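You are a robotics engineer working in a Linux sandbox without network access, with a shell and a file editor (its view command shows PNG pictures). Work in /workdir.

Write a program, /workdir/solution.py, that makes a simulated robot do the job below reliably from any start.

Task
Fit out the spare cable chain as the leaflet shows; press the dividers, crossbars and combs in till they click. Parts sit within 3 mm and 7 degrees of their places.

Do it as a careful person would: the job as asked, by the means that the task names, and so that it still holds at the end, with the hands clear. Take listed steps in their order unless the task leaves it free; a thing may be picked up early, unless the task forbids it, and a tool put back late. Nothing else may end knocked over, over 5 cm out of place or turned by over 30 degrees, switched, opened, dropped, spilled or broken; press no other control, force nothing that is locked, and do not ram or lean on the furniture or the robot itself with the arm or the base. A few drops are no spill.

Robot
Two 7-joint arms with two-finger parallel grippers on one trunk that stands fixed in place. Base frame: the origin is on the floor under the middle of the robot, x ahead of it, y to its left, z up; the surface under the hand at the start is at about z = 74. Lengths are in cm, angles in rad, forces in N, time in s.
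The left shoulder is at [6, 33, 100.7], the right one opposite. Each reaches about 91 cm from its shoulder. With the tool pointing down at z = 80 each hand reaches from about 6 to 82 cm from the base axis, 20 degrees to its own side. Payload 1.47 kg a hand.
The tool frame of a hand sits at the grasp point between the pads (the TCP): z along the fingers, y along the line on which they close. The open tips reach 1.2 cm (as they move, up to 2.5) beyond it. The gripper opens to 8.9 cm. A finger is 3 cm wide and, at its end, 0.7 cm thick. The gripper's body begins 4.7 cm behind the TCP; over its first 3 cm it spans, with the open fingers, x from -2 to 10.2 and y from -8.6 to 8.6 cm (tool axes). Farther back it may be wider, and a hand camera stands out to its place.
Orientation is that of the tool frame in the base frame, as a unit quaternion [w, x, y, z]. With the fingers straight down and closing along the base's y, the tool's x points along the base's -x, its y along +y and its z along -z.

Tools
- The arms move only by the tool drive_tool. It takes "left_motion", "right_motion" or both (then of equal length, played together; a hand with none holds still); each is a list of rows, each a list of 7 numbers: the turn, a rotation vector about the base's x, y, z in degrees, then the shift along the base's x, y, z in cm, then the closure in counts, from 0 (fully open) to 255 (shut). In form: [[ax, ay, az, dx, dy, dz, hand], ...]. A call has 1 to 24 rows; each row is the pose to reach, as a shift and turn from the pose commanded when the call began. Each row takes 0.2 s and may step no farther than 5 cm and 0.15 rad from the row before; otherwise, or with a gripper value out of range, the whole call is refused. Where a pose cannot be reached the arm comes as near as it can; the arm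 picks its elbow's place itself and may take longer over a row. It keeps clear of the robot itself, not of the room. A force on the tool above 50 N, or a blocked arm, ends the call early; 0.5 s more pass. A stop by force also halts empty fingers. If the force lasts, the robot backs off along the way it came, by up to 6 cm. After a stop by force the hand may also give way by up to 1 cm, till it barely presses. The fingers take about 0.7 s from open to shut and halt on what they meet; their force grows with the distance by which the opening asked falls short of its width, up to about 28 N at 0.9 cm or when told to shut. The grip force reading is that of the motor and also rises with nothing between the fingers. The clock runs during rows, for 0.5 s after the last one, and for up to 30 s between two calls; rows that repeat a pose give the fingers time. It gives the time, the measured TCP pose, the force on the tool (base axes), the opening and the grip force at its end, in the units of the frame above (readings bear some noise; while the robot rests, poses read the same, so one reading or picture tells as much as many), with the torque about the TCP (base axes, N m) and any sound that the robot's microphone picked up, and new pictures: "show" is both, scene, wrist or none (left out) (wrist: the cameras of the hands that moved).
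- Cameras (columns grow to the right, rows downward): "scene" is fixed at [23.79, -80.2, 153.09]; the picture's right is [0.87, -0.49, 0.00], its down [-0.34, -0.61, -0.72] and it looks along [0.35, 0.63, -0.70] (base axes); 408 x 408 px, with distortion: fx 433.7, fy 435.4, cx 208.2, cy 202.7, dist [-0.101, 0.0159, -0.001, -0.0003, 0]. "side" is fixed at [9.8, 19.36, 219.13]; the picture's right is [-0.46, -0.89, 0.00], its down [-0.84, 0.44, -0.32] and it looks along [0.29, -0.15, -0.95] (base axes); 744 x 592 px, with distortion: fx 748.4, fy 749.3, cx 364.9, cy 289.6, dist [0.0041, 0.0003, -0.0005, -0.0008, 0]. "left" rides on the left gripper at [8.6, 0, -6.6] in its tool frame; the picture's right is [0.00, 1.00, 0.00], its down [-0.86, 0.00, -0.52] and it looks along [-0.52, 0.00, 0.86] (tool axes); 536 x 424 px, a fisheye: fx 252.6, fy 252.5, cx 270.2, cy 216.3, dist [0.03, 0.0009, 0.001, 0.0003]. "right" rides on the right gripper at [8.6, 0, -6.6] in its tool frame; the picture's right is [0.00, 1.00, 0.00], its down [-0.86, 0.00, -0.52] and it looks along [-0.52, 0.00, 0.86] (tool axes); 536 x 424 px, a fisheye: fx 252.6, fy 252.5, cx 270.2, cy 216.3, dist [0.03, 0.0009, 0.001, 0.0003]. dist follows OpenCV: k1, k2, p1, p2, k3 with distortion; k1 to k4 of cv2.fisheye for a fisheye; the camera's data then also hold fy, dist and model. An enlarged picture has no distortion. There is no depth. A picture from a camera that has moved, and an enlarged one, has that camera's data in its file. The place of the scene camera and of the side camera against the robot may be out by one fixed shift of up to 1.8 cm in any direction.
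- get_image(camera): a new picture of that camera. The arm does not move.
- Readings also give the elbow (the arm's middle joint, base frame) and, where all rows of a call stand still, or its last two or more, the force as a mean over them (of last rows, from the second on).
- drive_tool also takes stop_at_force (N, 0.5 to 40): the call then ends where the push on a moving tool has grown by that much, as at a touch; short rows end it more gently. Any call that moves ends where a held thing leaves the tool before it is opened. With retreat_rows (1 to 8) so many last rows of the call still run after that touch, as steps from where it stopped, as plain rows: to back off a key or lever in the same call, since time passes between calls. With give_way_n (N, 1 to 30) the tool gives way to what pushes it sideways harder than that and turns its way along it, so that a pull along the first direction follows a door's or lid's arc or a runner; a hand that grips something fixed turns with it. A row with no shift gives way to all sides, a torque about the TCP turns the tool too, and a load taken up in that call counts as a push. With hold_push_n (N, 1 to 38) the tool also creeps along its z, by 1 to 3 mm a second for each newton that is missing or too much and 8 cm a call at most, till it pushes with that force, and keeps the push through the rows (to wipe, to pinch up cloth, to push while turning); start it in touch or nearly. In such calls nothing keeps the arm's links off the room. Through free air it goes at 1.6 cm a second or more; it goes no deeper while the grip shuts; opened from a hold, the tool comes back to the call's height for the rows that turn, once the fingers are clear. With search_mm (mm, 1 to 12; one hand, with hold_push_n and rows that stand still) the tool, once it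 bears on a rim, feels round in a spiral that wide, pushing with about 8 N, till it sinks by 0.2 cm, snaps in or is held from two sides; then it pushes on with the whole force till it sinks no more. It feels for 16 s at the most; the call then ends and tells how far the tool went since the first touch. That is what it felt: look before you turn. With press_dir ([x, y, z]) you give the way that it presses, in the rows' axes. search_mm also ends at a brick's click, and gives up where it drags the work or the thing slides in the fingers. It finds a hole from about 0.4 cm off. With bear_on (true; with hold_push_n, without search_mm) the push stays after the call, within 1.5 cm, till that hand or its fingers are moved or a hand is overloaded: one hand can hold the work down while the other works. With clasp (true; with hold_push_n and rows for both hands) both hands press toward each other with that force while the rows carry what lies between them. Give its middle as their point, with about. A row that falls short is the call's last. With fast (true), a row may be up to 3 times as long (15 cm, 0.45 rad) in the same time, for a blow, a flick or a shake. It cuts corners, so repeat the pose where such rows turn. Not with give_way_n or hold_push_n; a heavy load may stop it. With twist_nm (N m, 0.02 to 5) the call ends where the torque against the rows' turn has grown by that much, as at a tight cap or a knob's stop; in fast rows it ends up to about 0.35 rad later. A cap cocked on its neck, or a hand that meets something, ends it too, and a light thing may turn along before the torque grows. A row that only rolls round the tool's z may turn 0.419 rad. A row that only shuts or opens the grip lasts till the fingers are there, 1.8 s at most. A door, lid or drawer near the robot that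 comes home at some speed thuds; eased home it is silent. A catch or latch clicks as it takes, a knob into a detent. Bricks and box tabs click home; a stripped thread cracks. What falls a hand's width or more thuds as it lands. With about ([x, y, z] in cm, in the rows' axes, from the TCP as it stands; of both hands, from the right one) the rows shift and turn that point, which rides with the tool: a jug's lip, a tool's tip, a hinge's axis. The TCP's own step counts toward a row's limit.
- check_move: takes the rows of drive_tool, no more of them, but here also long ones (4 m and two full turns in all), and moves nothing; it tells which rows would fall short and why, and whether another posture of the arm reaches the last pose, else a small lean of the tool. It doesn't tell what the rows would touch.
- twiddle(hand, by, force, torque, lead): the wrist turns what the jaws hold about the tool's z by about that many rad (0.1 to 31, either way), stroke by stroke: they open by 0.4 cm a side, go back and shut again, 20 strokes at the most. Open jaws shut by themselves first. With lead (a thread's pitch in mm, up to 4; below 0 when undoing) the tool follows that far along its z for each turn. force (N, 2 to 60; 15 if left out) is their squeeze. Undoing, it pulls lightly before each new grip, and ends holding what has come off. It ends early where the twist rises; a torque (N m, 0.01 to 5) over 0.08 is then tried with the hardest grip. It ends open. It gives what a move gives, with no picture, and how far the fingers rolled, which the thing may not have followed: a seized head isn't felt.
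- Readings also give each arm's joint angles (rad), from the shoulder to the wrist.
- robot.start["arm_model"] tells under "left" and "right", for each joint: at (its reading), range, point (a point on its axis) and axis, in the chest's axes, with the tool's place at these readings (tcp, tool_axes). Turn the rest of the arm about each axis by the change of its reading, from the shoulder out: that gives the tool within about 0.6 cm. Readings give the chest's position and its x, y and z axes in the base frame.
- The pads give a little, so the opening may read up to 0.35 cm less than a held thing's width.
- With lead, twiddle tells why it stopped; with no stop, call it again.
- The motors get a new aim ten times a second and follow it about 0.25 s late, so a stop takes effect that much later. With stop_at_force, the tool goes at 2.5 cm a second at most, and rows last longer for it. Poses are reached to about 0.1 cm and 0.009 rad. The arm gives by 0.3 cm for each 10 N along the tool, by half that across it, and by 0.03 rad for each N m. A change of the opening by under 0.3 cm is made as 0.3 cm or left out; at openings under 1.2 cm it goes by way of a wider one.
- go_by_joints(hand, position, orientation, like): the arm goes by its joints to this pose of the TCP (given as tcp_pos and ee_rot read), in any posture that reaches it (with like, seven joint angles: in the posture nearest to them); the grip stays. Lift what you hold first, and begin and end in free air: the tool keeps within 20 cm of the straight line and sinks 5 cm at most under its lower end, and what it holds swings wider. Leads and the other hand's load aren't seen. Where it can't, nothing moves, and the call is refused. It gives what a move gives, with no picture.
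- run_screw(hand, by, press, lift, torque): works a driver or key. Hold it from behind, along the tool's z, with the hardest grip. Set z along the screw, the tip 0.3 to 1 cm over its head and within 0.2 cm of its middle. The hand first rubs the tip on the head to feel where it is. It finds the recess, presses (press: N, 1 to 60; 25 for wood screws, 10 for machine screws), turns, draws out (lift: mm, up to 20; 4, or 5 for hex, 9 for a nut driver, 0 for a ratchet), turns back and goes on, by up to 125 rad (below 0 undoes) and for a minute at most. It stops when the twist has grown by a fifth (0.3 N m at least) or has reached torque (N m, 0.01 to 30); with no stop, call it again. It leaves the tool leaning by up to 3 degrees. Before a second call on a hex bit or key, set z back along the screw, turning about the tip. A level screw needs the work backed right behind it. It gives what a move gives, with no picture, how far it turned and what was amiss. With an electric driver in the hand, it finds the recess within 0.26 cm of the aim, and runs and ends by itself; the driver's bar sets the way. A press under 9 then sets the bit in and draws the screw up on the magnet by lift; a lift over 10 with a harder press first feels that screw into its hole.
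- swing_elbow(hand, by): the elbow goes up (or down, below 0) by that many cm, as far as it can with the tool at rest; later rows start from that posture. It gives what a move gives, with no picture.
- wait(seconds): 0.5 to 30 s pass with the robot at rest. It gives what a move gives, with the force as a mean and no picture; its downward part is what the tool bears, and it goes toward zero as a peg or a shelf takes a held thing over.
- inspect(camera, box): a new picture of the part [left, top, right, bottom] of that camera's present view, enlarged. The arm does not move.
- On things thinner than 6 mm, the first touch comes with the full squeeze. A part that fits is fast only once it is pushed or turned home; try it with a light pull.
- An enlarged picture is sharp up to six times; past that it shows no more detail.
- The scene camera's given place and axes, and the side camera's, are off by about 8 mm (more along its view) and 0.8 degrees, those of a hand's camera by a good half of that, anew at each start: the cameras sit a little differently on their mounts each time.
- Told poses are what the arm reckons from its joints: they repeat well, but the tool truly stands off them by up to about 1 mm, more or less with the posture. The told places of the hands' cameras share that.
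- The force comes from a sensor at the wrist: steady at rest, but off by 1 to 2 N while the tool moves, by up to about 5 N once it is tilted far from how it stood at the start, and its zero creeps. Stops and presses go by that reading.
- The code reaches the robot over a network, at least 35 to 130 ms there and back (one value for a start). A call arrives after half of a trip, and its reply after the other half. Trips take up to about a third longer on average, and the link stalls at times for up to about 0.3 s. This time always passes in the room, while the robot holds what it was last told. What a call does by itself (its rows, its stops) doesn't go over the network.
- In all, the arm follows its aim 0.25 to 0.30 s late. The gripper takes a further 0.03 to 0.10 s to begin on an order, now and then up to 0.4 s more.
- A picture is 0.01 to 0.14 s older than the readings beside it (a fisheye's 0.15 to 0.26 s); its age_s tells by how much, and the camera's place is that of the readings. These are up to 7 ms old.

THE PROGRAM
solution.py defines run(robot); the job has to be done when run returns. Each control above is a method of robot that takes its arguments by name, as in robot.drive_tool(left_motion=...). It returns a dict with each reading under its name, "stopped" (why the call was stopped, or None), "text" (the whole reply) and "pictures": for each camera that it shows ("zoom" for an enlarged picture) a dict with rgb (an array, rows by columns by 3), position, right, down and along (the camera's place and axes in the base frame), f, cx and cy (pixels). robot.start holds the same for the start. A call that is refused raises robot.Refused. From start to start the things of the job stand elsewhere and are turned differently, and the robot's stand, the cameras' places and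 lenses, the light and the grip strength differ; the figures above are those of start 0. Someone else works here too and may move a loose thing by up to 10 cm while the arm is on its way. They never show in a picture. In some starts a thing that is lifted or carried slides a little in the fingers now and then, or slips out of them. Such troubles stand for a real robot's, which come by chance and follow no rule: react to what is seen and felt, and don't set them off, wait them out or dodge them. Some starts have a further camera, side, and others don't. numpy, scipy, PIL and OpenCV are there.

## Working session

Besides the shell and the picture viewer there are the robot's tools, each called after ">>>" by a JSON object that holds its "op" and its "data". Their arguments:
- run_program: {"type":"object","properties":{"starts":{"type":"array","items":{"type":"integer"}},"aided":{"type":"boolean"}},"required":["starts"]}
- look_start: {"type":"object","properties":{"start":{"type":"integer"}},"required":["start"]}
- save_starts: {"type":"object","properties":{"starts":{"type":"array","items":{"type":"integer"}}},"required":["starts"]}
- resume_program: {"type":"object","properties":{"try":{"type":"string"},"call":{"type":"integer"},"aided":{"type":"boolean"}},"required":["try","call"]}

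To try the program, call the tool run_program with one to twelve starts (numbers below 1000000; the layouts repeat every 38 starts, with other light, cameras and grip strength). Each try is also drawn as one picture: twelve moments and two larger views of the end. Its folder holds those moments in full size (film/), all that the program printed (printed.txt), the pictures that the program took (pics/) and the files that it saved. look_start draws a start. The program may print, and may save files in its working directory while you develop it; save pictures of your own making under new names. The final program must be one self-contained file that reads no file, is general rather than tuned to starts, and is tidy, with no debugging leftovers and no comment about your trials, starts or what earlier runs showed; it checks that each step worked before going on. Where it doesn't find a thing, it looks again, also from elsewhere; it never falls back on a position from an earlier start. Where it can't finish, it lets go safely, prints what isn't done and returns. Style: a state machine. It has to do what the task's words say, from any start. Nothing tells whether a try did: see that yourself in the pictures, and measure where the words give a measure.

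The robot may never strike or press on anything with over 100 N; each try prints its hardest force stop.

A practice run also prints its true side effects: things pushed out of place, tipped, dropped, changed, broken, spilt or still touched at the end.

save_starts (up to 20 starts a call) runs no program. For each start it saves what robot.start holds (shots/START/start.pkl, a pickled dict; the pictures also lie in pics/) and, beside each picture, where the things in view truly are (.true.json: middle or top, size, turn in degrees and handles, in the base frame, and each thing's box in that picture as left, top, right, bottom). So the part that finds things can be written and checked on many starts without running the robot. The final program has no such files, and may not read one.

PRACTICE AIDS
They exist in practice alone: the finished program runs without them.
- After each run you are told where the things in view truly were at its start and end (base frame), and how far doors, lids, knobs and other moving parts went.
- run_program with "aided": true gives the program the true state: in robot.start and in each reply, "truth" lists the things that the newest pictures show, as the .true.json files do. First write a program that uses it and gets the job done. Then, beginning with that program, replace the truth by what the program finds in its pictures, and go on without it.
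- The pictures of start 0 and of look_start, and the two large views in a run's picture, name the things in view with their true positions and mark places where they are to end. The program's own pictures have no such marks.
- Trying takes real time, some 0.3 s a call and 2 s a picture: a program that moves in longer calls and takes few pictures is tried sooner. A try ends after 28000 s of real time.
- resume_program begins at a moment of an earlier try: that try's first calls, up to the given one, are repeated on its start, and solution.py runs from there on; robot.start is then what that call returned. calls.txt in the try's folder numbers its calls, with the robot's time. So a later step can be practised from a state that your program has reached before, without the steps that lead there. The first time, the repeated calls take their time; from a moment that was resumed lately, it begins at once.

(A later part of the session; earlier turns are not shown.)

```bash
cd /workdir && cat src/f_arm.py
```

```text
# ---------------------------------------------------------------------------
# The arms
# ---------------------------------------------------------------------------
class Setback(Exception):
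    """A step did not work out; the job has to take stock."""


class Refusal(Setback):
    """The robot would not do a move."""


class Kinematics:
    REST = np.array([0, 0, 0, 1.8, 0, 1.2, 0.0])
    EASE = np.array([0.3, 0.3, 1.0, 0.3, 0.6, 0.3, 0.2])      # how much each joint should stay near its rest
    SPAN = 64.4                                               # from shoulder to wrist, at the most
    YIELD = 1.7 / np.array([1500, 1500, 1000, 1000, 1000, 800, 65])   # rad for each N m

    def __init__(self, model, chest):
        self.at = np.array(model["at"])
        self.low, self.high = np.array(model["range"]).T
        self.points = apply(chest, model["point"])
        self.axes = unit(model["axis"]) @ chest[:3, :3].T
        axes = np.array(model["tool_axes"])
        self.tool = chest @ frame(axes[2], axes[1], model["tcp"])
        self.skew = np.array([np.cross(np.eye(3), axis) for axis in self.axes])
        self.shoulder = self.points[1]
        self.neighbour = np.array([28, -38 * np.sign(self.shoulder[1])])    # (x, y) of the other arm at rest

    def forward(self, q):
        """Tool poses, and points on the joints' axes and these axes, for rows of joint angles."""
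        q = (np.atleast_2d(q) - self.at)[..., None, None]
        steps = np.eye(3) + np.sin(q) * self.skew + (1 - np.cos(q)) * (self.skew @ self.skew)
        R, t = np.tile(np.eye(3), (len(q), 1, 1)), np.zeros((len(q), 3))
        points, axes = np.empty((2, len(q), 7, 3))
        for j in range(7):
            points[:, j], axes[:, j] = R @ self.points[j] + t, R @ self.axes[j]
            R = R @ steps[:, j]
            t = points[:, j] - R @ self.points[j]
        return pose(R, t) @ self.tool, points, axes

    def solve(self, goals, q, steps, relax=0.0):
        """Joint angles for the goals, starting from q, and which of them get there."""
        for k in range(steps):
            T, points, axes = self.forward(q)
            turned = Rotation.from_matrix(goals[:, :3, :3] @ T[:, :3, :3].transpose(0, 2, 1)).as_rotvec()
            error = np.c_[(goals - T)[:, :3, 3] / 30, turned]
            Jt = np.concatenate([np.cross(axes, T[:, None, :3, 3] - points) / 30, axes], 2)
            J = Jt.transpose(0, 2, 1)
            drift = (relax * (k < steps - 8) * self.EASE * (self.REST - q))[..., None]
            step = (drift + Jt @ np.linalg.solve(J @ Jt + 1e-3 * np.eye(6), error[..., None] - J @ drift))[..., 0]
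            step /= np.maximum(1, np.abs(step).max(1, keepdims=True) / 0.6)
            q = np.clip(q + step, self.low + 0.08, self.high - 0.08)
        return q, np.linalg.norm(error, axis=1) < 0.003

    def stretch(self, T):
        """How far from the shoulder the wrist has to be at least, with the tool at T."""
        line = T[..., :3, 3] - self.shoulder
        along = (line * T[..., :3, 2]).sum(-1)
        return np.hypot(along - 24.7, np.linalg.norm(np.cross(line, T[..., :3, 2]), axis=-1) - 7.6)

    def postures(self, paths):
        """For each path of tool poses the easiest joint angles to begin it with, and their strain
        (infinite where the path cannot be followed)."""
        seeds = np.array([self.REST + [a, 0.3, 0, 0, 0, 0, b] for a in (-0.5, 0.5) for b in (-2.2, 0, 2.2)])
        paths = np.repeat(paths, len(seeds), 0)
        first, good = self.solve(paths[:, 0], np.tile(seeds, (len(paths) // len(seeds), 1)), 32, 0.3)
        q, strain = first, 0
        for k in range(paths.shape[1]):
            if k:
                before, (q, there) = q, self.solve(paths[:, k], q, 10)
                good &= there & (np.abs(q - before).max(1) < 1.2)
            good &= self.stretch(paths[:, k]) < self.SPAN
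            cramped = np.maximum(0.35 - np.minimum(q - self.low, self.high - q), 0).sum(1)
            crossing = np.maximum(30 - np.linalg.norm(paths[:, k, :2, 3] - self.neighbour, axis=1), 0)
            strain = np.maximum(strain, 0.3 * (((q - self.REST) * self.EASE) ** 2).sum(1) + 3 * cramped + 0.02 * crossing ** 2
                                + 0.1 * np.maximum(self.stretch(paths[:, k]) - self.SPAN + 4, 0) ** 2)
        strain = np.where(good, strain, np.inf).reshape(-1, len(seeds))
        return first.reshape(-1, len(seeds), 7)[np.arange(len(strain)), strain.argmin(1)], strain.min(1)

    def give(self, q, wrench):
        """The turn (rad) and shift (cm) by which the arm gives under a torque (N m) and force (N) on the tool."""
        T, points, axes = (value[0] for value in self.forward(q))
        lever = np.cross(axes, T[:3, 3] - points)
        bend = self.YIELD * (axes @ wrench[:3] + lever @ wrench[3:] / 100)
        return np.r_[bend @ axes, bend @ lever]


class Link:
    """The line to the robot, with its latest readings and the clicks and pops heard so far."""

    def __init__(self, robot):
        self.robot, self.readings = robot, dict(robot.start)
        self.clicks, self.pops, self.settled = 0, 0, True

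    def call(self, tool, **arguments):
        try:
            reply = getattr(self.robot, tool)(**arguments)
        except self.robot.Refused as refusal:
            raise Refusal(f"{tool} was refused: {refusal}") from None
        self.readings.update(reply)
        self.settled = tool in ("wait", "inspect")
        heard = " ".join(line for line in reply["text"].splitlines() if line.startswith("heard"))
        self.clicks += heard.count("snap") + heard.count("click")
        self.pops += heard.count("pop")
        return reply

    def settle(self):
        if not self.settled:
            self.call("wait", seconds=0.5)


class Arm:
    def __init__(self, link, hand):
        self.link, self.hand = link, hand
        self.side = 1 if hand == "left" else -1
        start = link.readings
        self.joints = Kinematics(start["arm_model"][hand],
                                 pose(np.transpose(start["chest axes"]), start["chest position"]))
        self.lens = {key: start["pictures"][hand][key] for key in ("f", "cx", "cy")}
        self.frame_size = np.array(start["pictures"][hand]["rgb"].shape[1::-1])
        self.home = shift(36, 40 * self.side, 100) @ HALF_TURN @ DOWN
        self.aim, self.closure = self.T, 0
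        self.zero = np.zeros(6)             # what the wrist's sensor last read in free air
        self.mount, self.trust = MOUNT, 0.4     # the camera's pose on the tool, and how well that fitted
        self.white = None                   # the table's colour in that camera
        self.load = self.pinch = None       # the part in the hand, and how it is held
        self.hold = self.expected = None    # its pose in the tool's frame: as last seen, and as it was gripped

    def reading(self, name):
        return np.array(self.link.readings[f"{self.hand}_{name}"], float)

    @property
    def T(self):
        return pose(Rotation.from_quat(np.roll(self.reading("ee_rot"), -1)).as_matrix(), self.reading("tcp_pos"))

    @property
    def q(self):
        return self.reading("joint angles")

    @property
    def opening(self):
        return float(self.reading("width"))

    @property
    def wrench(self):
        return np.r_[self.reading("moment"), self.reading("force")] - self.zero

    def rows(self, poses):
        turns = Rotation.from_matrix(poses[:, :3, :3] @ self.aim[:3, :3].T).as_rotvec(degrees=True)
        return np.c_[turns, poses[:, :3, 3] - self.aim[:3, 3], [self.closure] * len(poses)].tolist()

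    def move(self, goal, step=3.5, **options):
        """Go straight to the goal, at step cm a row. Tells why the move was stopped, if it was."""
        start = self.aim
        length, degrees = gap(start, goal)
        count = int(max(length / step, degrees / 7.5)) + 1
        poses = blend(start, goal, np.arange(1, count + 1) / count)
        for k in range(0, count, 24):
            reply = self.link.call("drive_tool", **{f"{self.hand}_motion": self.rows(poses[k:k + 24])}, **options)
            self.aim = poses[k:k + 24][-1]
            if "left the tool" in (reply["stopped"] or ""):
                raise Setback(f"the {self.hand} hand has lost what it held")
            if reply["stopped"]:
                line = (goal - start)[:3, 3]
                self.aim = blend(start, goal, (self.T - start)[:3, 3] @ line / (line @ line)) if length > 0.1 else self.T
                return reply["stopped"]
        return None

    def glide(self, goal, step=3.5):
        """Go straight to the goal through free air."""
        for _ in range(2):
            length, degrees = gap(self.aim, self.T)
            if length > 0.09 or degrees > 0.7:
                self.aim = self.T
            stopped = self.move(goal, step)
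            length, degrees = gap(goal, self.T)
            if stopped:
                raise Setback(f"the {self.hand} arm was stopped: {stopped}")
            self.zero = self.zero + self.wrench
            if length < 0.12 and degrees < 1:
                return
        if length > 0.4 or degrees > 2.5:
            raise Setback(f"the {self.hand} arm fell {length:.1f} cm and {degrees:.0f} degrees short")

    def touch_down(self, goal, spare):
        """Go gently towards the goal, and back by spare if the fingers meet something. Tells whether they did."""
        met = self.move(goal, 0.1, stop_at_force=3)
        if met and spare > 0.03:
            self.aim = self.T
            self.move(self.aim @ shift(0, 0, -spare))
        return bool(met)

    def swing(self, goal, q):
        """Go to the goal by the joints."""
        turned = Rotation.from_matrix(goal[:3, :3]).as_quat()
        reply = self.link.call("go_by_joints", hand=self.hand, position=goal[:3, 3].tolist(),
                               orientation=np.roll(turned, 1).tolist(), like=q.tolist())
        self.aim = goal if gap(goal, self.T)[0] < 0.15 else self.T
        if reply["stopped"]:
            raise Setback(f"the {self.hand} arm was stopped: {reply['stopped']}")

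    def give_way(self, wrench):
        """Move the aim so that this much of the load comes off the tool. Tells why that was stopped, if it was."""
        give = 0.85 * self.joints.give(self.q, wrench)
        return self.move(pose(twist(give)[:3, :3] @ self.aim[:3, :3], self.aim[:3, 3] + give[3:]))

    def bear(self, force):
        """Make the tool, which rests on something, bear on it straight down with that force."""
        return self.give_way(np.r_[0, 0, 0, self.wrench[3:] - force * Z])

    def relax(self):
        """Give way till the tool is free of load, so that it stays where it is when the jaws open."""
        for _ in range(5):
            if np.linalg.norm(self.wrench * [10, 10, 15, 1, 1, 0.5]) < 3:
                break
            self.give_way(self.wrench)
        self.aim = self.T

    def drag(self, goal):
        """Take the finger tips, lightly pressed on what they touch, to a goal at their level."""
        for _ in range(2):
            rest = pose(goal[:3, :3] @ self.T[:3, :3].T @ self.aim[:3, :3], (self.aim + (goal - self.T))[:3, 3])
            rest[2, 3] = self.aim[2, 3]
            if self.move(rest, 0.2, hold_push_n=4, press_dir=[0, 0, -1], stop_at_force=10):
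                break
        self.relax()

    def jaws(self, opening):
        self.closure = int(np.clip(round((OPEN - opening) / PER_COUNT), 0, 255)) if opening > 0 else 255
        self.link.call("drive_tool", **{f"{self.hand}_motion": self.rows(np.array([self.aim] * 2))})

    def holds(self, pinch):
        return abs(self.opening - pinch.width) < min(0.35, 0.6 * pinch.width)

    def grip(self, thing, pinch, hold):
        """Shut the jaws on a part, which should then sit at hold in the tool's frame."""
        wide = self.opening
        self.jaws(0)
        if not self.holds(pinch):
            missed = self.opening
            self.jaws(wide)
            raise Setback(f"the jaws shut to {missed:.1f} cm on the {thing.kind.name}, not to {pinch.width:.1f}")
        self.load, self.pinch, self.hold, self.expected = thing, pinch, hold, hold

    def release(self, by):
        self.jaws(self.opening + by)
        self.load = self.pinch = self.hold = None

    def measure(self):
        """Find from a picture how the part sits between the pads."""
        shape, pinch = self.load.shape, self.pinch
        if not self.holds(pinch):
            raise Setback(f"the {self.load.kind.name} has slipped")
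        view = self.zoom((self.T @ self.hold)[:3, 3], shape.radius + 1.0)
        view = View(view.rgb, view.f, view.centre, self.mount, gripper(np.eye(4), pinch.width - 0.1), self.white)
        fit = pinch.see(view, self.expected, self.load.kind.colour)
        if fit.score < 0.4:
            raise Setback(f"the {self.load.kind.name} is not seen in the hand")
        self.hold = face_up(shape, fit.T, [view])
        if apart(shape, self.hold, self.expected) > 0.3:
            self.expected = self.hold

    def picture(self, box_):
        self.link.settle()
        picture = self.link.call("inspect", camera=self.hand, box=[int(edge) for edge in box_])["pictures"]["zoom"]
        blockers = gripper(self.T, self.opening) + ([(self.load.shape, self.T @ self.hold)] if self.load else [])
        return View(picture["rgb"], picture["f"], (picture["cx"], picture["cy"]), self.T @ self.mount, blockers,
                    self.white)

    def zoom(self, point, radius):
        """An enlarged picture of what lies within radius of the point."""
        local = apply(inverse(self.T @ self.mount), point)
        off_axis = np.radians(angle(local, Z))
        middle = [self.lens["cx"], self.lens["cy"]] + unit(local[:2]) * self.lens["f"] * off_axis * (1 + 0.03 * off_axis ** 2)
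        half = np.clip(self.lens["f"] * np.arctan(radius / np.linalg.norm(local)), 40, 190)
        middle = np.clip(middle, half + 1, self.frame_size - half - 1)
        return self.picture([*(middle - half), *(middle + half)])

    def calibrate(self):
        """Find the camera's mount from how the fingers look to it."""
        views, openings = [], []
        for opening, boxes in ((2.6, [(200, 240, 340, 380)]), (5.7, [(180, 215, 360, 395)]),
                               (OPEN, [(120, 250, 250, 380), (290, 250, 420, 380)])):
            self.jaws(opening)
            for box_ in boxes:
                view = self.picture(box_)
                views.append(View(view.rgb, view.f, view.centre, MOUNT))
                openings.append(self.opening)
        fit = calibrate(views, openings)
        if fit.score > self.trust:
            self.mount, self.trust = inverse(fit.T) @ MOUNT, fit.score
```

```bash
cd /workdir && sed -n 1,300p src/g_plan.py
```

```text
# ---------------------------------------------------------------------------
# Planning grasps. A grasp is the pose of the tool in the part's frame.
# ---------------------------------------------------------------------------
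SAFE = TABLE + 15   # the height at which the tool may swing about
HOVER = 9.0         # how far before a grasp the hand stops to look


class Pinch:
    """A way to close the jaws on a part: along one of its axes, between low and high, with the
    pads on the patches (boxes that are flat across that axis), in contact over at least that spread.
    Its grasps are step (cm) and turning (degrees) apart. With a skew (degrees), the finger at high
    stands on a ledge of the part, and the other one reaches deeper."""

    def __init__(self, shape, axis, low, high, patches_, step, cost=0.0, spread=0.25, turning=15.0, skew=0.0):
        self.shape, self.axis, self.cost, self.spread = shape, np.eye(3)[axis], cost, spread
        self.step, self.turning, self.skew = step, turning, skew
        self.width, self.middle = high - low, (low + high) / 2
        grids = [np.meshgrid(*[np.linspace(a, b, int((b - a) / 0.16) + 1 + (b > a)) for a, b in zip(p.min(0), p.max(0))])
                 for p in patches_]
        self.contacts = np.vstack([np.stack(grid, -1).reshape(-1, 3) for grid in grids]) + self.middle * self.axis
        skin = shape.skin(0.3)
        self.juts = skin[np.abs(skin[:, axis] - self.middle) > self.width / 2 + 0.02]

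    def rate(self, grasps):
        """How deep the pads bite, how widely the contact is spread, and the cost of that."""
        x, _, z = np.moveaxis(apply(inverse(grasps).astype(np.float32), self.contacts), 2, 0)
        depth = tip_of(self.width) - 0.12 - z
        covered = (np.abs(x) < 1.35) & (depth > 0) & (depth < 3.7)
        count = np.maximum(covered.sum(1), 1)
        bite = (depth * covered).max(1)
        spread = np.sqrt(sum((covered * (v - ((v * covered).sum(1) / count)[:, None]) ** 2).sum(1) for v in (x, z)) / count)
        shallow = 0.4 / (np.minimum(bite, 1.2) + 0.01) + 8 * np.maximum(0.42 - bite, 0)
        return bite, spread, self.cost + 0.55 / (spread + 0.08) + shallow

    def dip(self, opening):
        """How much nearer the finger tips come to the ground as the jaws shut from that opening."""
        return tip_of(self.width) - tip_of(opening) + (opening - self.width) / 2 * np.tan(np.radians(self.skew))

    def see(self, view, hold, colour):
        """The pose of the part between the pads, from a view that is given in the tool's frame. It is
        taken to sit near hold unless another pose fits clearly better, above all along the line of sight."""
        if not self.skew:
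            axis = hold[:3, :3] @ self.axis
            upright = turn(np.cross(axis, Y * np.sign(axis[1])), angle(axis, Y * np.sign(axis[1])))
            hold = pose(upright[:3, :3] @ hold[:3, :3], hold[:3, 3])
            hold = shift(0, -apply(hold, self.middle * self.axis)[1], 0) @ hold
        free = np.r_[self.axis, 1 - self.axis] * ([0.1] * 3 + [0.2] * 3)
        play = 0.004 + 0.04 * np.r_[0, 0, 0, self.axis] + 0.008 * self.skew
        small = view.reduced(min(1.0, 35 / view.scale(hold[:3, 3])))
        tint, fine = small.tint(colour), view.tint(colour)
        sight = unit(hold[:3, 3] - view.eye)

        def refined(guess, freedom):
            fit = fit_edges(self.shape, guess, [view], np.geomspace(0.15, 0.03, 5), belief(guess, play + free * freedom), 0.008)
            fit.score = 0.8 * fit.score + 0.2 * colour_merit(self.shape, fit.T, view, fine)
            return fit

        def likelihood(fit):
            length, degrees = gap(hold, fit.T)
            doubt = 0.16 * length + 0.008 * degrees + 0.35 * abs((fit.T - hold)[:3, 3] @ sight)
            return fit.score - min(doubt, 0.3) * (0.35 if self.shape is COMB else 1)    # its teeth show its distance

        fits = [refined(shift(0, 0, sag) @ hold, 0.12) for sag in np.linspace(-0.4, 0.4, 9)]
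        for spread, enough in ((1.0, 0.8), (4.0, 0.6)):
            if max(fit.score for fit in fits) < enough:
                guesses = search(self.shape, scatter(hold, spread * free, 2500), [small], free + play, [tint], 120, 6, 0.6)
                fits += [refined(guess, 0.4) for guess in guesses]
        for _ in range(2):
            best = max(fits, key=likelihood)
            if best.score < 0.87:
                fits += [refined(guess, 0.6) for guess in scatter(best.T, free * [0.3, 0.3, 0.3, 0.8, 0.8, 0.8], 16)]
        return max(fits, key=likelihood)

    @cached_property
    def grasps(self):
        """All usable grasps of this kind, with their bites, spreads and costs."""
        edge = shift(0, self.width / 2, tip_of(self.width))
        found, skewed = [], edge @ turn(X, -self.skew) @ inverse(edge)
        for R in turn(self.axis, np.arange(0, 360, self.turning)) @ frame(np.roll(self.axis, 1), self.axis):
            x, _, z = (self.contacts @ R[:3, :3]).T
            places = []
            for offset in self.step * np.arange(np.ceil((x.min() - 1) / self.step), (x.max() + 1) / self.step):
                top = z[np.abs(x - offset) < 1.35].min(initial=99)
                places += [(offset, self.middle, top + depth - tip_of(self.width))
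                           for depth in (0.28, 0.36, 0.5, 0.62, 0.75, 0.9, 1.05, 1.25, 1.6, 1.95, 2.3, 2.7)]
            grasps = R @ pose(pos=places)
            bite, spread, cost = self.rate(grasps)
            jx, _, jz = np.moveaxis(apply(inverse(grasps), self.juts), 2, 0)
            good = ~((np.abs(jx) < 1.75) & (jz < tip_of(self.width) + (0.02 if self.skew else 0.15))).any(1)
            good &= (bite > 0.12) & (spread > self.spread)
            good &= apply(inverse(grasps), self.shape.corners)[..., 2].min(1) > -4.2
            found += [(grasps[good] @ skewed @ flip, bite[good], spread[good], cost[good]) for flip in (np.eye(4), HALF_TURN)]
        return [np.concatenate(column) for column in zip(*found)]


def both_ends(make):
    return [make(1), make(-1)]


PINCHES = {
    DIVIDERS: [Pinch(DIVIDER, 0, -1.3, 1.3, [box(0, 0.4, (-1.2, 2.2)), box(0, 1.2, (-1.6, -1.3))], 0.3, 0, 0.08, 7.5),
               Pinch(DIVIDER, 1, -0.2, 0.2, [box(2.6, 0, (-1.3, 0.4)),
                                             *both_ends(lambda s: box((s * 0.7, s * 1.3), 0, (0.5, 2.2)))], 0.3),
               Pinch(DIVIDER, 1, -0.6, 0.6, [box(2.6, 0, (-1.6, -1.3))], 0.3, 0.5),
               Pinch(DIVIDER, 2, -2.2, 2.2, both_ends(lambda s: box((s * 0.4, s * 0.9), 0.4, 0)), 0.25, 0.3, 0.18),
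               Pinch(DIVIDER, 2, -2.2, -1.3, both_ends(lambda s: box(2.0, (s * 0.2, s * 0.6), 0)), 0.25, 2.0, skew=11)],
    SHELVES: [Pinch(SHELF, 0, -1.2, 1.2, [box(0, 3.0, 0.4)], 0.4),
              Pinch(SHELF, 1, -2.6, 2.6, [box(1.0, 0, 0.4)], 0.3),
              Pinch(SHELF, 2, -0.2, 0.2, [box(2.4, 3.0, 0)], 0.6, 0.5)],
    CROSSBARS: [Pinch(CROSSBAR, 0, -1.1, 1.1, [box(0, 11.6, (0, 0.7))], 0.7),
                Pinch(CROSSBAR, 2, 0, 0.7, [box(2.2, 8.4, 0)], 1.0, 0.5)],
    COMBS: [Pinch(COMB, 0, -0.6, 0.6, [box(0, 8.8, (-1.3, -0.1)),
                                       *[box(0, (y - 0.1, y + 0.1), (0.1, 1.9)) for y in 1.3 * np.arange(-3, 4)]], 0.45),
            Pinch(COMB, 2, -1.9, 1.9, [box(0.88, 6.0, 0)], 0.35),
            Pinch(COMB, 2, -1.3, 1.9, both_ends(lambda s: box(1.2, (s * 3.5, s * 4.3), 0)), 0.2, 1.5, 0.3)],
}
SEATS = {
    DIVIDERS: [shift(x, y, 2.75) @ turn(Z, 90) for y in (PITCH, -PITCH) for x in (DIVIDER_X, -DIVIDER_X)],
    SHELVES: [shift(0, y, 3.35) @ turn(Z, 90) for y in (PITCH, -PITCH)],
    CROSSBARS: [shift(0, k * PITCH, 5.1) @ turn(Z, 90) for k in range(-2, 3)],
    COMBS: [shift(0, y, 2.45) @ turn(Z, 90) for y in (COMB_Y, -COMB_Y)],
}
# The pinch by which a part is set in, and the most lean, the most offset and the least bite for that.
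SETTING = {DIVIDERS: (1, 32, 0.5, 1.6), SHELVES: (1, 32, 0.5, 0.75), CROSSBARS: (0, 32, 1.6, 0.4), COMBS: (0, 32, 1.1, 1.4)}


def setting_cost(kind, pinch, grasps, bite, cost, slack=1.0):
    """What it costs to set a part in with these grasps; infinite where it won't do."""
    which, lean, offset, least = SETTING[kind]
    tips = grasps[:, :3, 3] + (tip_of(pinch.width) - bite[:, None] / 2) * grasps[:, :3, 2]
    off = np.linalg.norm(tips[:, :2], axis=1)
    leaning = np.min([angle(grasps[:, :3, 2], -T[2, :3]) for T in kind.shape.alike], axis=0)
    good = (pinch is PINCHES[kind][which]) & (leaning < lean * slack) & (off < offset * slack) & (bite > least / slack)
    return np.where(good, cost + 0.06 * leaning + 0.8 * off, np.inf)


SHUT_TIPS = faces_of(prism(rounded(1.55, tip_of(0), tip_of(0) - 4, 0.38, False), 1, (-0.7, 0.7)))


@lru_cache(maxsize=64)
def probes(opening):
    """Points on the gripper in groups, each with the margins (sideways, down) that it needs."""
    fine, coarse, tip = fingers(opening).skin(0.35), fingers(opening).skin(0.6), tip_of(opening)
    corners = fingers(opening).corners
    return [(corners[corners[:, 2] > tip - 0.45], 0.15, 0.02), (PALM.corners, 1.2, 0.6),
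            (fine[fine[:, 2] > tip - 2.0], 0.15, 0.02), (coarse[coarse[:, 2] <= tip - 2.0], 0.3, 0.1),
            (PALM.skin(1.6), 1.2, 0.6)]


def fits_in(relief, poses, opening, room=0.0):
    """At which of the poses the gripper keeps clear of the relief, with that much room to spare sideways."""
    free = np.ones(len(poses), bool)
    for points, sideways, down in probes(round(opening, 1)):
        left = np.flatnonzero(free)
        for k in range(0, len(left), 500):
            some = left[k:k + 500]
            free[some] = relief.clearance(apply(poses[some], points), sideways + room).min(1) > down
    return free


def back(T, length):
    return T @ shift(0, 0, -length)


def raised(T, height):
    return shift(0, 0, height) @ T


def above(arm, T, height=SAFE):
    """The poses at that height above T, drawn in a little where the arm is stretched."""
    T = np.array(T)
    inward = unit((arm.joints.shoulder - T[..., :3, 3]) * [1, 1, 0])
    T[..., 2, 3] = np.maximum(T[..., 2, 3], height)
    T[..., :3, 3] += inward * np.clip(arm.joints.stretch(T) - arm.joints.SPAN + 3, 0, 5)[..., None]
    return T


def hands_apart(giver, giver_width, taker, taker_width):
    """The least distance between two grippers while one takes over from the other."""
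    least = np.inf
    for a, wide_a, b, wide_b in ((giver, giver_width, taker, taker_width), (taker, taker_width, giver, giver_width)):
        for opening, lengths in ((wide_b, (0,)), (wide_b + 1.0, (0, 1.5, 4))):
            points = np.vstack([group[0] for group in probes(round(opening, 1))[2:]])
            for length in lengths:
                local = apply(inverse(a) @ back(b, length), points)
                local = local[np.linalg.norm(local, axis=1) < 20]
                least = min(least, fingers(round(wide_a, 1)).distance(local).min(), PALM.distance(local).min() - 0.5)
    return least


# How to pick a part up, and what then. q: the joint angles above it.
Pick = namedtuple("Pick", "arm pinch grasp opening q cost sequel")
# How to slide it, dragged under the finger tips or shoved by them, from their first pose to their last.
Nudge = namedtuple("Nudge", "arm drag first last q end cost")


class Planner:
    """Plans for one part, in the world as it stands. seats: the places that are open to it."""

    def __init__(self, world, arms, thing, seats):
        self.world, self.arms, self.thing, self.kind, self.seats = world, arms, thing, thing.kind, seats
        self.relief, self.whole = world.relief(thing), world.relief()

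    def other(self, arm):
        return self.arms[self.arms.index(arm) - 1]

    @staticmethod
    def cheapest(arm, paths, costs, batch=20, batches=4):
        """Of the paths that the arm can follow, the (index, cost, first joint angles) of the cheapest."""
        stretch = arm.joints.stretch(paths).max(1)
        guess = costs + np.where(stretch < arm.joints.SPAN, 0.1 * np.maximum(stretch - arm.joints.SPAN + 4, 0) ** 2, np.inf)
        order = np.argsort(guess)[:np.isfinite(guess).sum()]
        first = np.unique(np.round(paths[order, 0, :3, :2].reshape(-1, 6) * 6), True, axis=0)[1]
        order = order[np.sort(first)]
        found = []
        for k in range(0, min(len(order), batch * batches), batch):
            some = order[k:k + batch]
            q, strain = arm.joints.postures(paths[some])
            found += [(j, costs[j] + s, angles) for j, s, angles in zip(some, strain, q) if np.isfinite(s)]
            if found:
                break
        return sorted(found, key=lambda entry: entry[1])

    def settings(self, arm, pinch, grasps, costs, room=0.0):
        """For each grasp the least cost of setting the part in with it, and the seat's pose for that."""
        best, seats = np.full(len(grasps), np.inf), np.zeros((len(grasps), 4, 4))
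        usable = np.flatnonzero(np.isfinite(costs))
        for rank, seat in enumerate(self.seats if len(usable) else ()):
            for T in seat @ self.kind.shape.alike:
                tools = self.world.chain @ T @ grasps[usable]
                free = (tools[:, 2, 2] < -0.5) & (arm.joints.stretch(tools) < arm.joints.SPAN)
                for opening in (pinch.width, pinch.width + 0.6):
                    free[free] = fits_in(self.relief, tools[free], opening, room)
                if not free.any():
                    continue
                tools = tools[free]
                _, first, group = np.unique(np.round(tools[:, :3, :2].reshape(-1, 6) * 20), True, True, axis=0)
                paths = np.stack([above(arm, tools[first]), tools[first]], 1)
                total = costs[usable[free]] + arm.joints.postures(paths)[1][group.ravel()] + 0.02 * rank
                better = usable[free][total < best[usable[free]]]
                best[better], seats[better] = total[total < best[usable[free]]], T
            if np.isfinite(best).any() and self.kind is DIVIDERS and best.min() < 2:
                break
        return best, seats

    @lru_cache(maxsize=2)
    def takings(self, arm):
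        """The pinch, and a choice of grasps with their costs, by which the arm could set the part in."""
        pinch = PINCHES[self.kind][SETTING[self.kind][0]]
        grasps, bite, _, cost = pinch.grasps
        costs, _ = self.settings(arm, pinch, grasps, setting_cost(self.kind, pinch, grasps, bite, cost))
        order = np.argsort(costs)[:np.isfinite(costs).sum()]
        return pinch, grasps[order], costs[order]

    def passings(self, arm, pinch, grasps):
        """For each grasp the cost of passing the part on to the other arm, as far as a quick test tells,
        for each of the other's takings."""
        theirs, takings, costs = self.takings(self.other(arm))
        outline = fingers(round(pinch.width + 0.5, 1)).skin(1.3)
        outline = np.vstack([outline[outline[:, 2] > tip_of(pinch.width) - 5], PALM.corners[16:32]])
        table = np.full((len(grasps), min(len(takings), 30)), np.inf)
        chosen = evenly(len(takings), 30) if len(takings) > 60 else np.arange(table.shape[1])
        for column, k in enumerate(chosen):
            open_angle = np.flatnonzero(grasps[:, :3, 2] @ takings[k, :3, 2] < 0.4)
            points = apply(inverse(takings[k]) @ grasps[open_angle], outline).reshape(-1, 3).astype(np.float32)
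            distance = fingers(round(theirs.width + 0.5, 1)).distance(points).reshape(-1, len(outline)).min(1)
            table[open_angle, column] = np.where(distance > 0.25, costs[k] + 2 * np.maximum(0.6 - distance, 0), np.inf)
        return table, takings[chosen]

    def meeting(self, arm, grasp, taking):
        """Where the part changes hands: its pose, and the joint angles of giver and taker."""
        taker = self.other(arm)
        across = unit(grasp[:3, 2] - taking[:3, 2]) * -arm.side
        between = grasp[:3, 2] + taking[:3, 2]
        between = between if np.linalg.norm(between) > 0.2 else -(grasp[:3, 0] + 0.5 * taking[:3, 0])
        own = frame(between - (between @ across) * across, across)
        turns = turn(Y, np.array([180, 160, 140, 120, 200, 100, 70, 40, 0, -40, -80, -120])) @ inverse(own)
        parts = np.concatenate([shift(x, 0, SAFE + 3) @ turns for x in (39, 44, 52)])
        giving = np.stack([parts @ grasp, back(parts @ grasp, 7)], 1)
        taken = np.stack([back(parts @ taking, 7), parts @ taking], 1)
        (q_giver, strain_giver), (q_taker, strain_taker) = arm.joints.postures(giving), taker.joints.postures(taken)
        over_chain = np.abs(apply(inverse(self.world.chain), parts[:, :3, 3])[:, 0]) < 10
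        costs = strain_giver + strain_taker + over_chain
        for tools in (*giving.transpose(1, 0, 2, 3), *taken.transpose(1, 0, 2, 3)):
            costs[~fits_in(self.relief, raised(tools, -2.5), 5.0, 1.0)] = np.inf
        k = costs.argmin()
        return (parts[k], q_giver[k], q_taker[k]) if np.isfinite(costs[k]) else None

    def passing(self, arm, pinch, grasp, least=0.3):
        """How the other arm takes the part over: (cost, its pinch, its grasp, the meeting), or None."""
        theirs = self.takings(self.other(arm))[0]
        table, takings = self.passings(arm, pinch, grasp[None])
        for k in np.argsort(table[0])[:min(8, np.isfinite(table).sum())]:
            if hands_apart(grasp, pinch.width, takings[k], theirs.width) > least:
                meeting = self.meeting(arm, grasp, takings[k])
                if meeting:
                    return table[0, k], theirs, takings[k], meeting
        return None
```

```bash
cd /workdir && sed -n 300,560p src/g_plan.py
```

```text
        return None

    def missed(self, tools):
        """The cost of trying tool poses again that are like those which have failed."""
        gaps = [gap(miss, tools) for miss in self.thing.misses]
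        return sum(2.5 * np.exp(-(length / 1.5) ** 2 - (degrees / 30) ** 2) for length, degrees in gaps)

    def free_grasps(self, arm, pinch):
        """The grasps that the arm may get at where the part lies, with their openings and costs."""
        grasps, bite, _, cost = pinch.grasps
        tools = self.thing.T @ grasps
        chosen = np.flatnonzero((tools[:, 2, 2] < -0.3) & (arm.joints.stretch(tools) < arm.joints.SPAN))

        def clear(tools, spare, room):
            free = np.ones(len(tools), bool)
            for length, wider in ((0, spare), (0, 0), (1.5, spare), (4, spare)):
                free[free] = fits_in(self.relief, back(tools[free], length), pinch.width + wider, room)
            return free

        chosen = chosen[clear(tools[chosen], 0.3, -0.3)]
        tools = tools[chosen]
        snug, free = clear(tools, 0.5, -0.15), clear(tools, 0.5, 0)
        easy = free & fits_in(self.relief, tools, pinch.width + 0.8, 0.15)
        roomy = easy & fits_in(self.relief, tools, pinch.width + 1.3, 0.45)
        extra = 0.02 * angle(tools[:, :3, 2], -Z) + 5.0 * ~snug + 4.0 * ~free + 1.0 * ~easy + 0.6 * ~roomy
        openings = pinch.width + 0.3 + 0.2 * snug + 0.3 * easy + 0.5 * roomy
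        return grasps[chosen], bite[chosen], cost[chosen], extra + self.missed(tools), openings

    def picks(self, arm, pinch):
        """The arm's best pick with that pinch for each sequel: set in, pass on, lay aside."""
        grasps, bite, firmness, extra, openings = self.free_grasps(arm, pinch)
        if not len(grasps):
            return
        tools = self.thing.T @ grasps
        paths = np.stack([above(arm, back(tools, HOVER)), back(tools, HOVER), tools,
                          above(arm, raised(tools, 7))], 1)
        underreach = np.maximum(apply(self.thing.T, self.kind.shape.corners)[:, 2].min()
                                - back(tools, -tip_of(pinch.width))[:, 2, 3], 0)
        sequels = {"set": lambda: self.settings(arm, pinch, grasps,
                                                setting_cost(self.kind, pinch, grasps, bite, 0 * firmness))[0],
                   "pass": lambda: 1.5 + self.passings(arm, pinch, grasps)[0].min(1, initial=np.inf),
                   "lay": lambda: 7.0 + 1.5 * self.thing.lays + 3 * underreach
                   + 0.3 * np.linalg.norm(tools[:, :3, 3] - self.thing.place, axis=1)}
        for sequel, further in sequels.items():
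            if sequel != "lay" and not self.seats:
                continue
            for k, cost, q in self.cheapest(arm, paths, firmness + extra + further())[:6]:
                if sequel != "pass" or self.passing(arm, pinch, grasps[k], 0.4):
                    yield Pick(arm, pinch, grasps[k], openings[k], q, cost, sequel)
                    if sequel == "set" and cost < 4:
                        return
                    break

    def pick(self):
        found = [pick for arm in self.arms for pinch in PINCHES[self.kind] for pick in self.picks(arm, pinch)]
        return min(found, key=lambda pick: pick.cost, default=None)

    def laying(self, arm, grasp):
        """Where the arm lays the part aside: the part's pose there and the joint angles above it, or None."""
        shape = self.kind.shape
        spots = np.array([[x, y, TABLE] for x in np.arange(34, 72, 2.0) for y in np.arange(-44, 45, 2.0)])
        ring = turn(Z, np.arange(0, 360, 10.0))[:, :3, 0]
        crowding = sum((self.relief.clearance(spots[:, None] + ring * r, 0.75) < -0.2).any(1) * weight
                       for r, weight in ((0, 99), (1.4, 99), (2.8, 99), (shape.radius - 1, 99), (shape.radius + 0.4, 99),
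                                         (shape.radius + 1.8, 5), (shape.radius + 3.2, 2), (shape.radius + 4.6, 1)))
        costs = crowding + 0.06 * np.linalg.norm((spots - [40, 0, TABLE]) * [1, 1.3, 0], axis=1)
        for rests in ([*self.kind.rests, np.eye(4)], [pose(self.thing.T[:3, :3])]):
            turns = turn(Z, np.arange(0, 360, 30.0))[:, None, None] @ np.array(rests)[:, None] @ shape.alike
            odds = np.broadcast_to(np.arange(len(rests))[:, None] * 3.0, turns.shape[:3]).ravel()
            turns = turns.reshape(-1, 4, 4)
            for k in np.argsort(costs)[:min(12, (costs < 99).sum()):3]:
                parts = self.relief.settled(shape, shift(spots[k]) @ turns)
                drop = np.full(len(parts), np.inf)
                for height in (2.5, 1.8, 1.2, 0.8, 0.5, 0.25, 0.1, 0.03):
                    drop[fits_in(self.relief, raised(parts, height) @ grasp, arm.pinch.width)
                         & fits_in(self.relief, raised(parts, height) @ grasp, arm.pinch.width + 1.0)] = height
                parts[:, 2, 3] += np.minimum(drop, 3)
                tools = parts @ grasp
                paths = np.stack([above(arm, tools), tools, back(tools, 4)], 1)
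                for j, _, q in self.cheapest(arm, paths, odds + 5 * drop + 0.02 * angle(tools[:, :3, 2], -Z))[:1]:
                    return parts[j], q
        return None

    def lookout(self, arm, point, points, distance=26.0):
        """Two poses side by side from which the arm's camera sees the points well, with the joint angles
        and the cost; or None."""
        sights = np.concatenate([[np.eye(4)]] + [turn(Z, np.arange(0, 360, 45.0)) @ turn(Y, lean) for lean in (18, 35, 50)])
        bodies = self.world.bodies(self.thing, point, 12)
        hidden = [np.any([shape.hides(apply(inverse(T), point + distance * sight[:3, 2]), apply(inverse(T), points), 0.3)
                          for shape, T in bodies] + [np.zeros(len(points), bool)], axis=0).mean() for sight in sights]
        cameras = (shift(point) @ sights @ shift(0, 0, distance))[:, None] @ turn(Z, np.arange(0, 360, 45.0)) @ DOWN
        tools = (cameras @ turn(X, -17) @ inverse(arm.mount)).reshape(-1, 4, 4)
        paths = np.stack([tools @ shift(0, s, 0) for s in (-4.5, 4.5)], 1)
        paths[..., 2, 3] += np.maximum(SAFE - 1 - paths[..., 2, 3].min(1, keepdims=True), 0)
        costs = np.repeat(8 * np.array(hidden) + 0.03 * angle(sights[:, :3, 2], Z), 8) + 0.01 * angle(tools[:, :3, 2], -Z)
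        for side in paths.transpose(1, 0, 2, 3):
            costs[~fits_in(self.relief, raised(side, -2), OPEN, 1.0)] = np.inf
        for k, cost, q in self.cheapest(arm, paths, costs)[:1]:
            return paths[k], q, cost
        return None

    def pushing(self):
        """How to press on top of the part: the arm, the tool's pose and the joint angles above it; or None."""
        top = self.thing.place + Z * self.kind.shape.corners[:, 2].max()
        tools = back(pose(pos=top) @ turn(Z, np.arange(0, 360, 90.0)) @ DOWN, tip_of(0))
        costs = np.where(fits_in(self.relief, raised(tools, -0.2), 0), np.abs(tools[:, 0, 0]), np.inf)
        found = [(cost, arm, tools[k], q) for arm in self.arms
                 for k, cost, q in self.cheapest(arm, np.stack([above(arm, back(tools, HOVER)), tools], 1), costs)]
        return min(found, key=lambda entry: entry[0])[1:] if found else None

    def set_down(self, arm, count, behind):
        """Random level ways, and poses of the arm's shut finger tips (with points on them) that are set down on
        the part or behind it."""
        x, y, _ = self.thing.place - arm.joints.shoulder
        reaching = RANDOM.random(count) < 0.5
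        heading = np.degrees(np.arctan2(y, x)) + RANDOM.normal(0, np.where(reaching, 15, 360))
        lean = RANDOM.uniform(0, np.where(reaching, 55, 35))
        roll = RANDOM.normal(90 * RANDOM.integers(0, 4, count), RANDOM.choice([2, 45], count))
        ways = turn(Z, RANDOM.integers(0, 24, count) * 15.0)[:, :3, 0]
        spots = RANDOM.normal(RANDOM.choice(apply(self.thing.T, self.kind.shape.skin(0.5)), count), [0.5, 0.5, 0])
        spots -= behind * ways * RANDOM.uniform(0.8, 2.0 + lean / 30)[:, None]
        tools = back(pose(pos=spots) @ turn(Z, heading) @ turn(Y, -lean) @ turn(Z, roll) @ DOWN, tip_of(0))
        chosen = np.flatnonzero(arm.joints.stretch(tools) < arm.joints.SPAN)[:count // 6]
        tips = fingers(0).skin(0.5)
        tips = apply(tools[chosen], tips[tips[:, 2] > tip_of(0) - 2]).astype(np.float32)
        lift = (0.06 - self.whole.clearance(tips, 0.15).min(1))[:, None] * Z
        return ways[chosen], pose(pos=lift) @ tools[chosen], tips + lift[:, None].astype(np.float32)

    def strokes(self, arm, drag):
        """Poses of the arm's shut finger tips from which they would drag the part or shove it, the ways and costs."""
        ways, tools, tips = self.set_down(arm, 60000 if drag else 150000, not drag)
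        own = Relief([(self.kind.shape, self.thing.T)], TABLE - 9)
        if drag:
            heights = own.clearance(tips, -0.15)
            weights = np.exp(-np.abs(heights) / 0.05)[..., None] + 1e-9
            off = ((weights * tips).sum(1) / weights.sum(1) - apply(self.thing.T, self.kind.shape.middle))[:, :2]
            good = (heights.min(1) < 0.15) & (self.relief.clearance(tips, 0.15).min(1) > 0.3)
            doubt = 2 + 4 * np.linalg.norm(off, axis=1) / self.kind.shape.radius + 0.03 * angle(tools[:, :3, 2], -Z)
        else:
            catch = -own.clearance(tips + 0.9 * ways[:, None].astype(np.float32)).min(1)
            good, doubt = catch > 0.2, 10 * np.maximum(0.45 - catch, 0)
        chosen = np.flatnonzero(good & (arm.joints.stretch(tools) < arm.joints.SPAN - 0.5))
        for length in (0, 1.5, 4):
            chosen = chosen[fits_in(self.relief if drag else self.whole, back(tools[chosen], length), 0)]
        _, group, sizes = np.unique(ways[chosen], False, True, True, axis=0)
        chosen = chosen[np.argsort(RANDOM.random(len(chosen)) * sizes[group.ravel()])[:1000]]
        tools, ways = tools[chosen], ways[chosen]
        jammed = sum(8 * np.exp(-(angle(ways, jam) / 40) ** 2) for jam in self.thing.jams)
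        tight = ~fits_in(self.relief if drag else self.whole, tools, 0, 0.15)
        return tools, ways, 0.02 * angle(tools[:, :3, 2], -Z) + doubt[chosen] + tight + jammed + self.missed(tools)

    def shoved(self, T, tips, ways):
        """The part's poses once it has yielded to the finger tips; whether they touch it, and whether from the side."""
        shape, rows = self.kind.shape, np.arange(len(T))
        skin = shape.skin(shape.radius / 8)
        inertia = apply(self.thing.T, skin)[:, :2].var(0).sum()
        normals = tips[:, :3, :3] @ SHUT_TIPS[:, :3].T
        level = np.linalg.norm(normals[:, :2], axis=1) + 1e-6
        contacts = []
        for _ in range(2):
            points = apply(T, skin)
            depths = -(apply(inverse(raised(tips, 0.15)), points) @ SHUT_TIPS[:, :3].T + SHUT_TIPS[:, 3]) / level[:, None]
            point = depths.min(2).argmax(1)
            face = depths[rows, point].argmin(1)
            depth, normal = depths[rows, point, face], unit(normals[rows, :, face] * [1, 1, 0])
            contacts.append((depth > 0, level[rows, face] > 0.6))
            middle = apply(T, shape.middle[None])[:, 0]
            force, lever = normal + 0.6 * ways, points[rows, point] - middle
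            spin = np.cross(lever, force) * Z / inertia
            size = np.maximum(depth, 0) / np.maximum(((force + np.cross(spin, lever)) * normal).sum(1), 0.3)
            T = pose(pos=middle) @ twist(np.c_[spin, force] * size[:, None]) @ pose(pos=-middle) @ T
        return T, *contacts[0]

    def slides(self, tools, ways, drag, step=0.25):
        """Slide the part in thought. Yields, for several lengths, the strokes that get so far, with the
        poses of the tool and of the part then."""
        skin = self.kind.shape.skin(self.kind.shape.radius / 8)
        sunk = np.minimum(self.relief.clearance(apply(self.thing.T, skin), -0.15), 0)
        spins = turn(Z, drag * step * RANDOM.choice([-8, -4, -2, 0, 0, 2, 4, 8], len(tools)))
        alive, T = np.arange(len(tools)), np.tile(self.thing.T, (len(tools), 1, 1))
        for length in np.arange(step, 12.1 - 6 * drag, step):
            if not len(alive):
                return
            motion = pose(pos=tools[:, :3, 3] + step * ways[alive]) @ spins[alive] @ pose(pos=-tools[:, :3, 3])
            tools = motion @ tools
            if drag:
                T, good = motion @ T, True
            else:
                T, touching, sideways = self.shoved(T, tools, ways[alive])
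                good = np.where(touching, sideways, length < 1.3)
            climb = np.maximum(sunk - self.relief.clearance(apply(T, skin), -0.15), 0).max(1)
            T[:, 2, 3] += climb
            good &= climb < 0.25
            if length % 1 == 0 or length < 2 * drag:
                good[good] = fits_in(self.relief, tools[good], 0)
            alive, tools, T = alive[good], tools[good], T[good]
            if 1 - drag <= length <= 2 or length in (2.5, 3, 4, 6, 8, 10, 12):
                yield length, alive, tools, T

    def ease(self, ends):
        """The cost of picking the part up, were it slid to these poses. Where there would still be no
        way, it tells how far the part is out of reach, how crowded it is and how little has changed."""
        shape, start = self.kind.shape, self.thing.T
        lowest = apply(start, shape.corners)[:, 2].min()
        ends = ends.copy()
        ends[:, 2, 3] = np.minimum(ends, self.relief.settled(shape, ends))[:, 2, 3]
        points = apply(ends, shape.skin(1.0))
        far = np.min([np.linalg.norm(ends[:, :3, 3] - arm.joints.shoulder, axis=1) for arm in self.arms], 0)
        change = np.linalg.norm(points - apply(start, shape.skin(1.0)), axis=2).mean(1)
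        best = (33 + np.maximum(far - 70, 0) - self.relief.clearance(points, 2.4).clip(None, 0).mean(1)
                - 3 * np.minimum(change, 2.0) - 0.3 * change + 99 * (change < 0.6))
        for pinch in PINCHES[self.kind]:
            grasps, bite, _, cost = pinch.grasps
            tools = start @ grasps
            chosen = np.flatnonzero((bite > 0.3) & (tools[:, 2, 2] < -0.4))
            chosen = chosen[fits_in(Relief([], lowest), tools[chosen], pinch.width + 0.5)]
            chosen = chosen[np.argsort(cost[chosen])]
            rough = np.round(tools[chosen, :3].reshape(-1, 12) * np.tile([3, 3, 3, 0.6], 3))
            for k in chosen[np.sort(np.unique(rough, True, axis=0)[1])][:60]:
                tools = ends @ grasps[k]
                stretch = np.min([arm.joints.stretch(tools) for arm in self.arms], 0) - Kinematics.SPAN
                total = cost[k] + 0.02 * angle(tools[0, :3, 2], -Z) + np.maximum(stretch + 5, 0) + 99 * (stretch > -0.5)
                for opening, room, more in ((0.3, -0.15, 9.0), (0.6, 0, 3.0), (1.3, 0.45, 0.0)):
                    better = total + more < best
                    better[better] = fits_in(self.relief, tools[better], pinch.width + opening, room)
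                    best[better] = total[better] + more
        on_table = ((points[..., :2] > AREA[0] + 11) & (points[..., :2] < AREA[1] - 11)).all((1, 2))
        return best + 50 * ~on_table

    def nudge(self, present):
        """The cheapest way to slide the part to where it can be picked up, or None. present is what
        picking it up costs where it lies, and so about what it costs close by."""
        options = []
        for arm, drag in itertools.product(self.arms, (False, True)):
            tools, ways, costs = self.strokes(arm, drag)
            for length, alive, lasts, ends in self.slides(tools, ways, drag):
                options += [(arm, drag, tools[k], last, end, costs[k] + 0.15 * length)
                            for k, last, end in zip(alive, lasts, ends)]
        if not options:
            return None
        arms, drags, first, last, ends, costs = map(np.array, zip(*options))
        change = np.c_[ends[:, :2, 3] - self.thing.place[:2], 2 * untwist(ends @ inverse(self.thing.T))[:, 2]]
        _, some, group = np.unique(np.round(3 * change / np.sqrt(np.abs(change) + 0.05)), True, True, axis=0)
        here, *there = self.ease(np.concatenate([[self.thing.T], ends[some]]))
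        costs = costs + np.array(there)[group.ravel()] + 0.03 * gap(self.thing.T, ends)[1]
        moved = np.linalg.norm(change, axis=1)
        costs += np.where(moved > 0.25, np.clip(present - here - 3, 0, 15) * np.exp(-moved ** 2), np.inf)
        found = []
        for arm in self.arms:
            paths = np.stack([above(arm, back(first, HOVER)), back(first, HOVER), first, last, back(last, 5)], 1)
            found += [Nudge(arm, drags[k], first[k], last[k], q, ends[k], cost)
                      for k, cost, q in self.cheapest(arm, paths, np.where(arms == arm, costs, np.inf))[:1]]
        return min(found, key=lambda nudge: nudge.cost, default=None)
```

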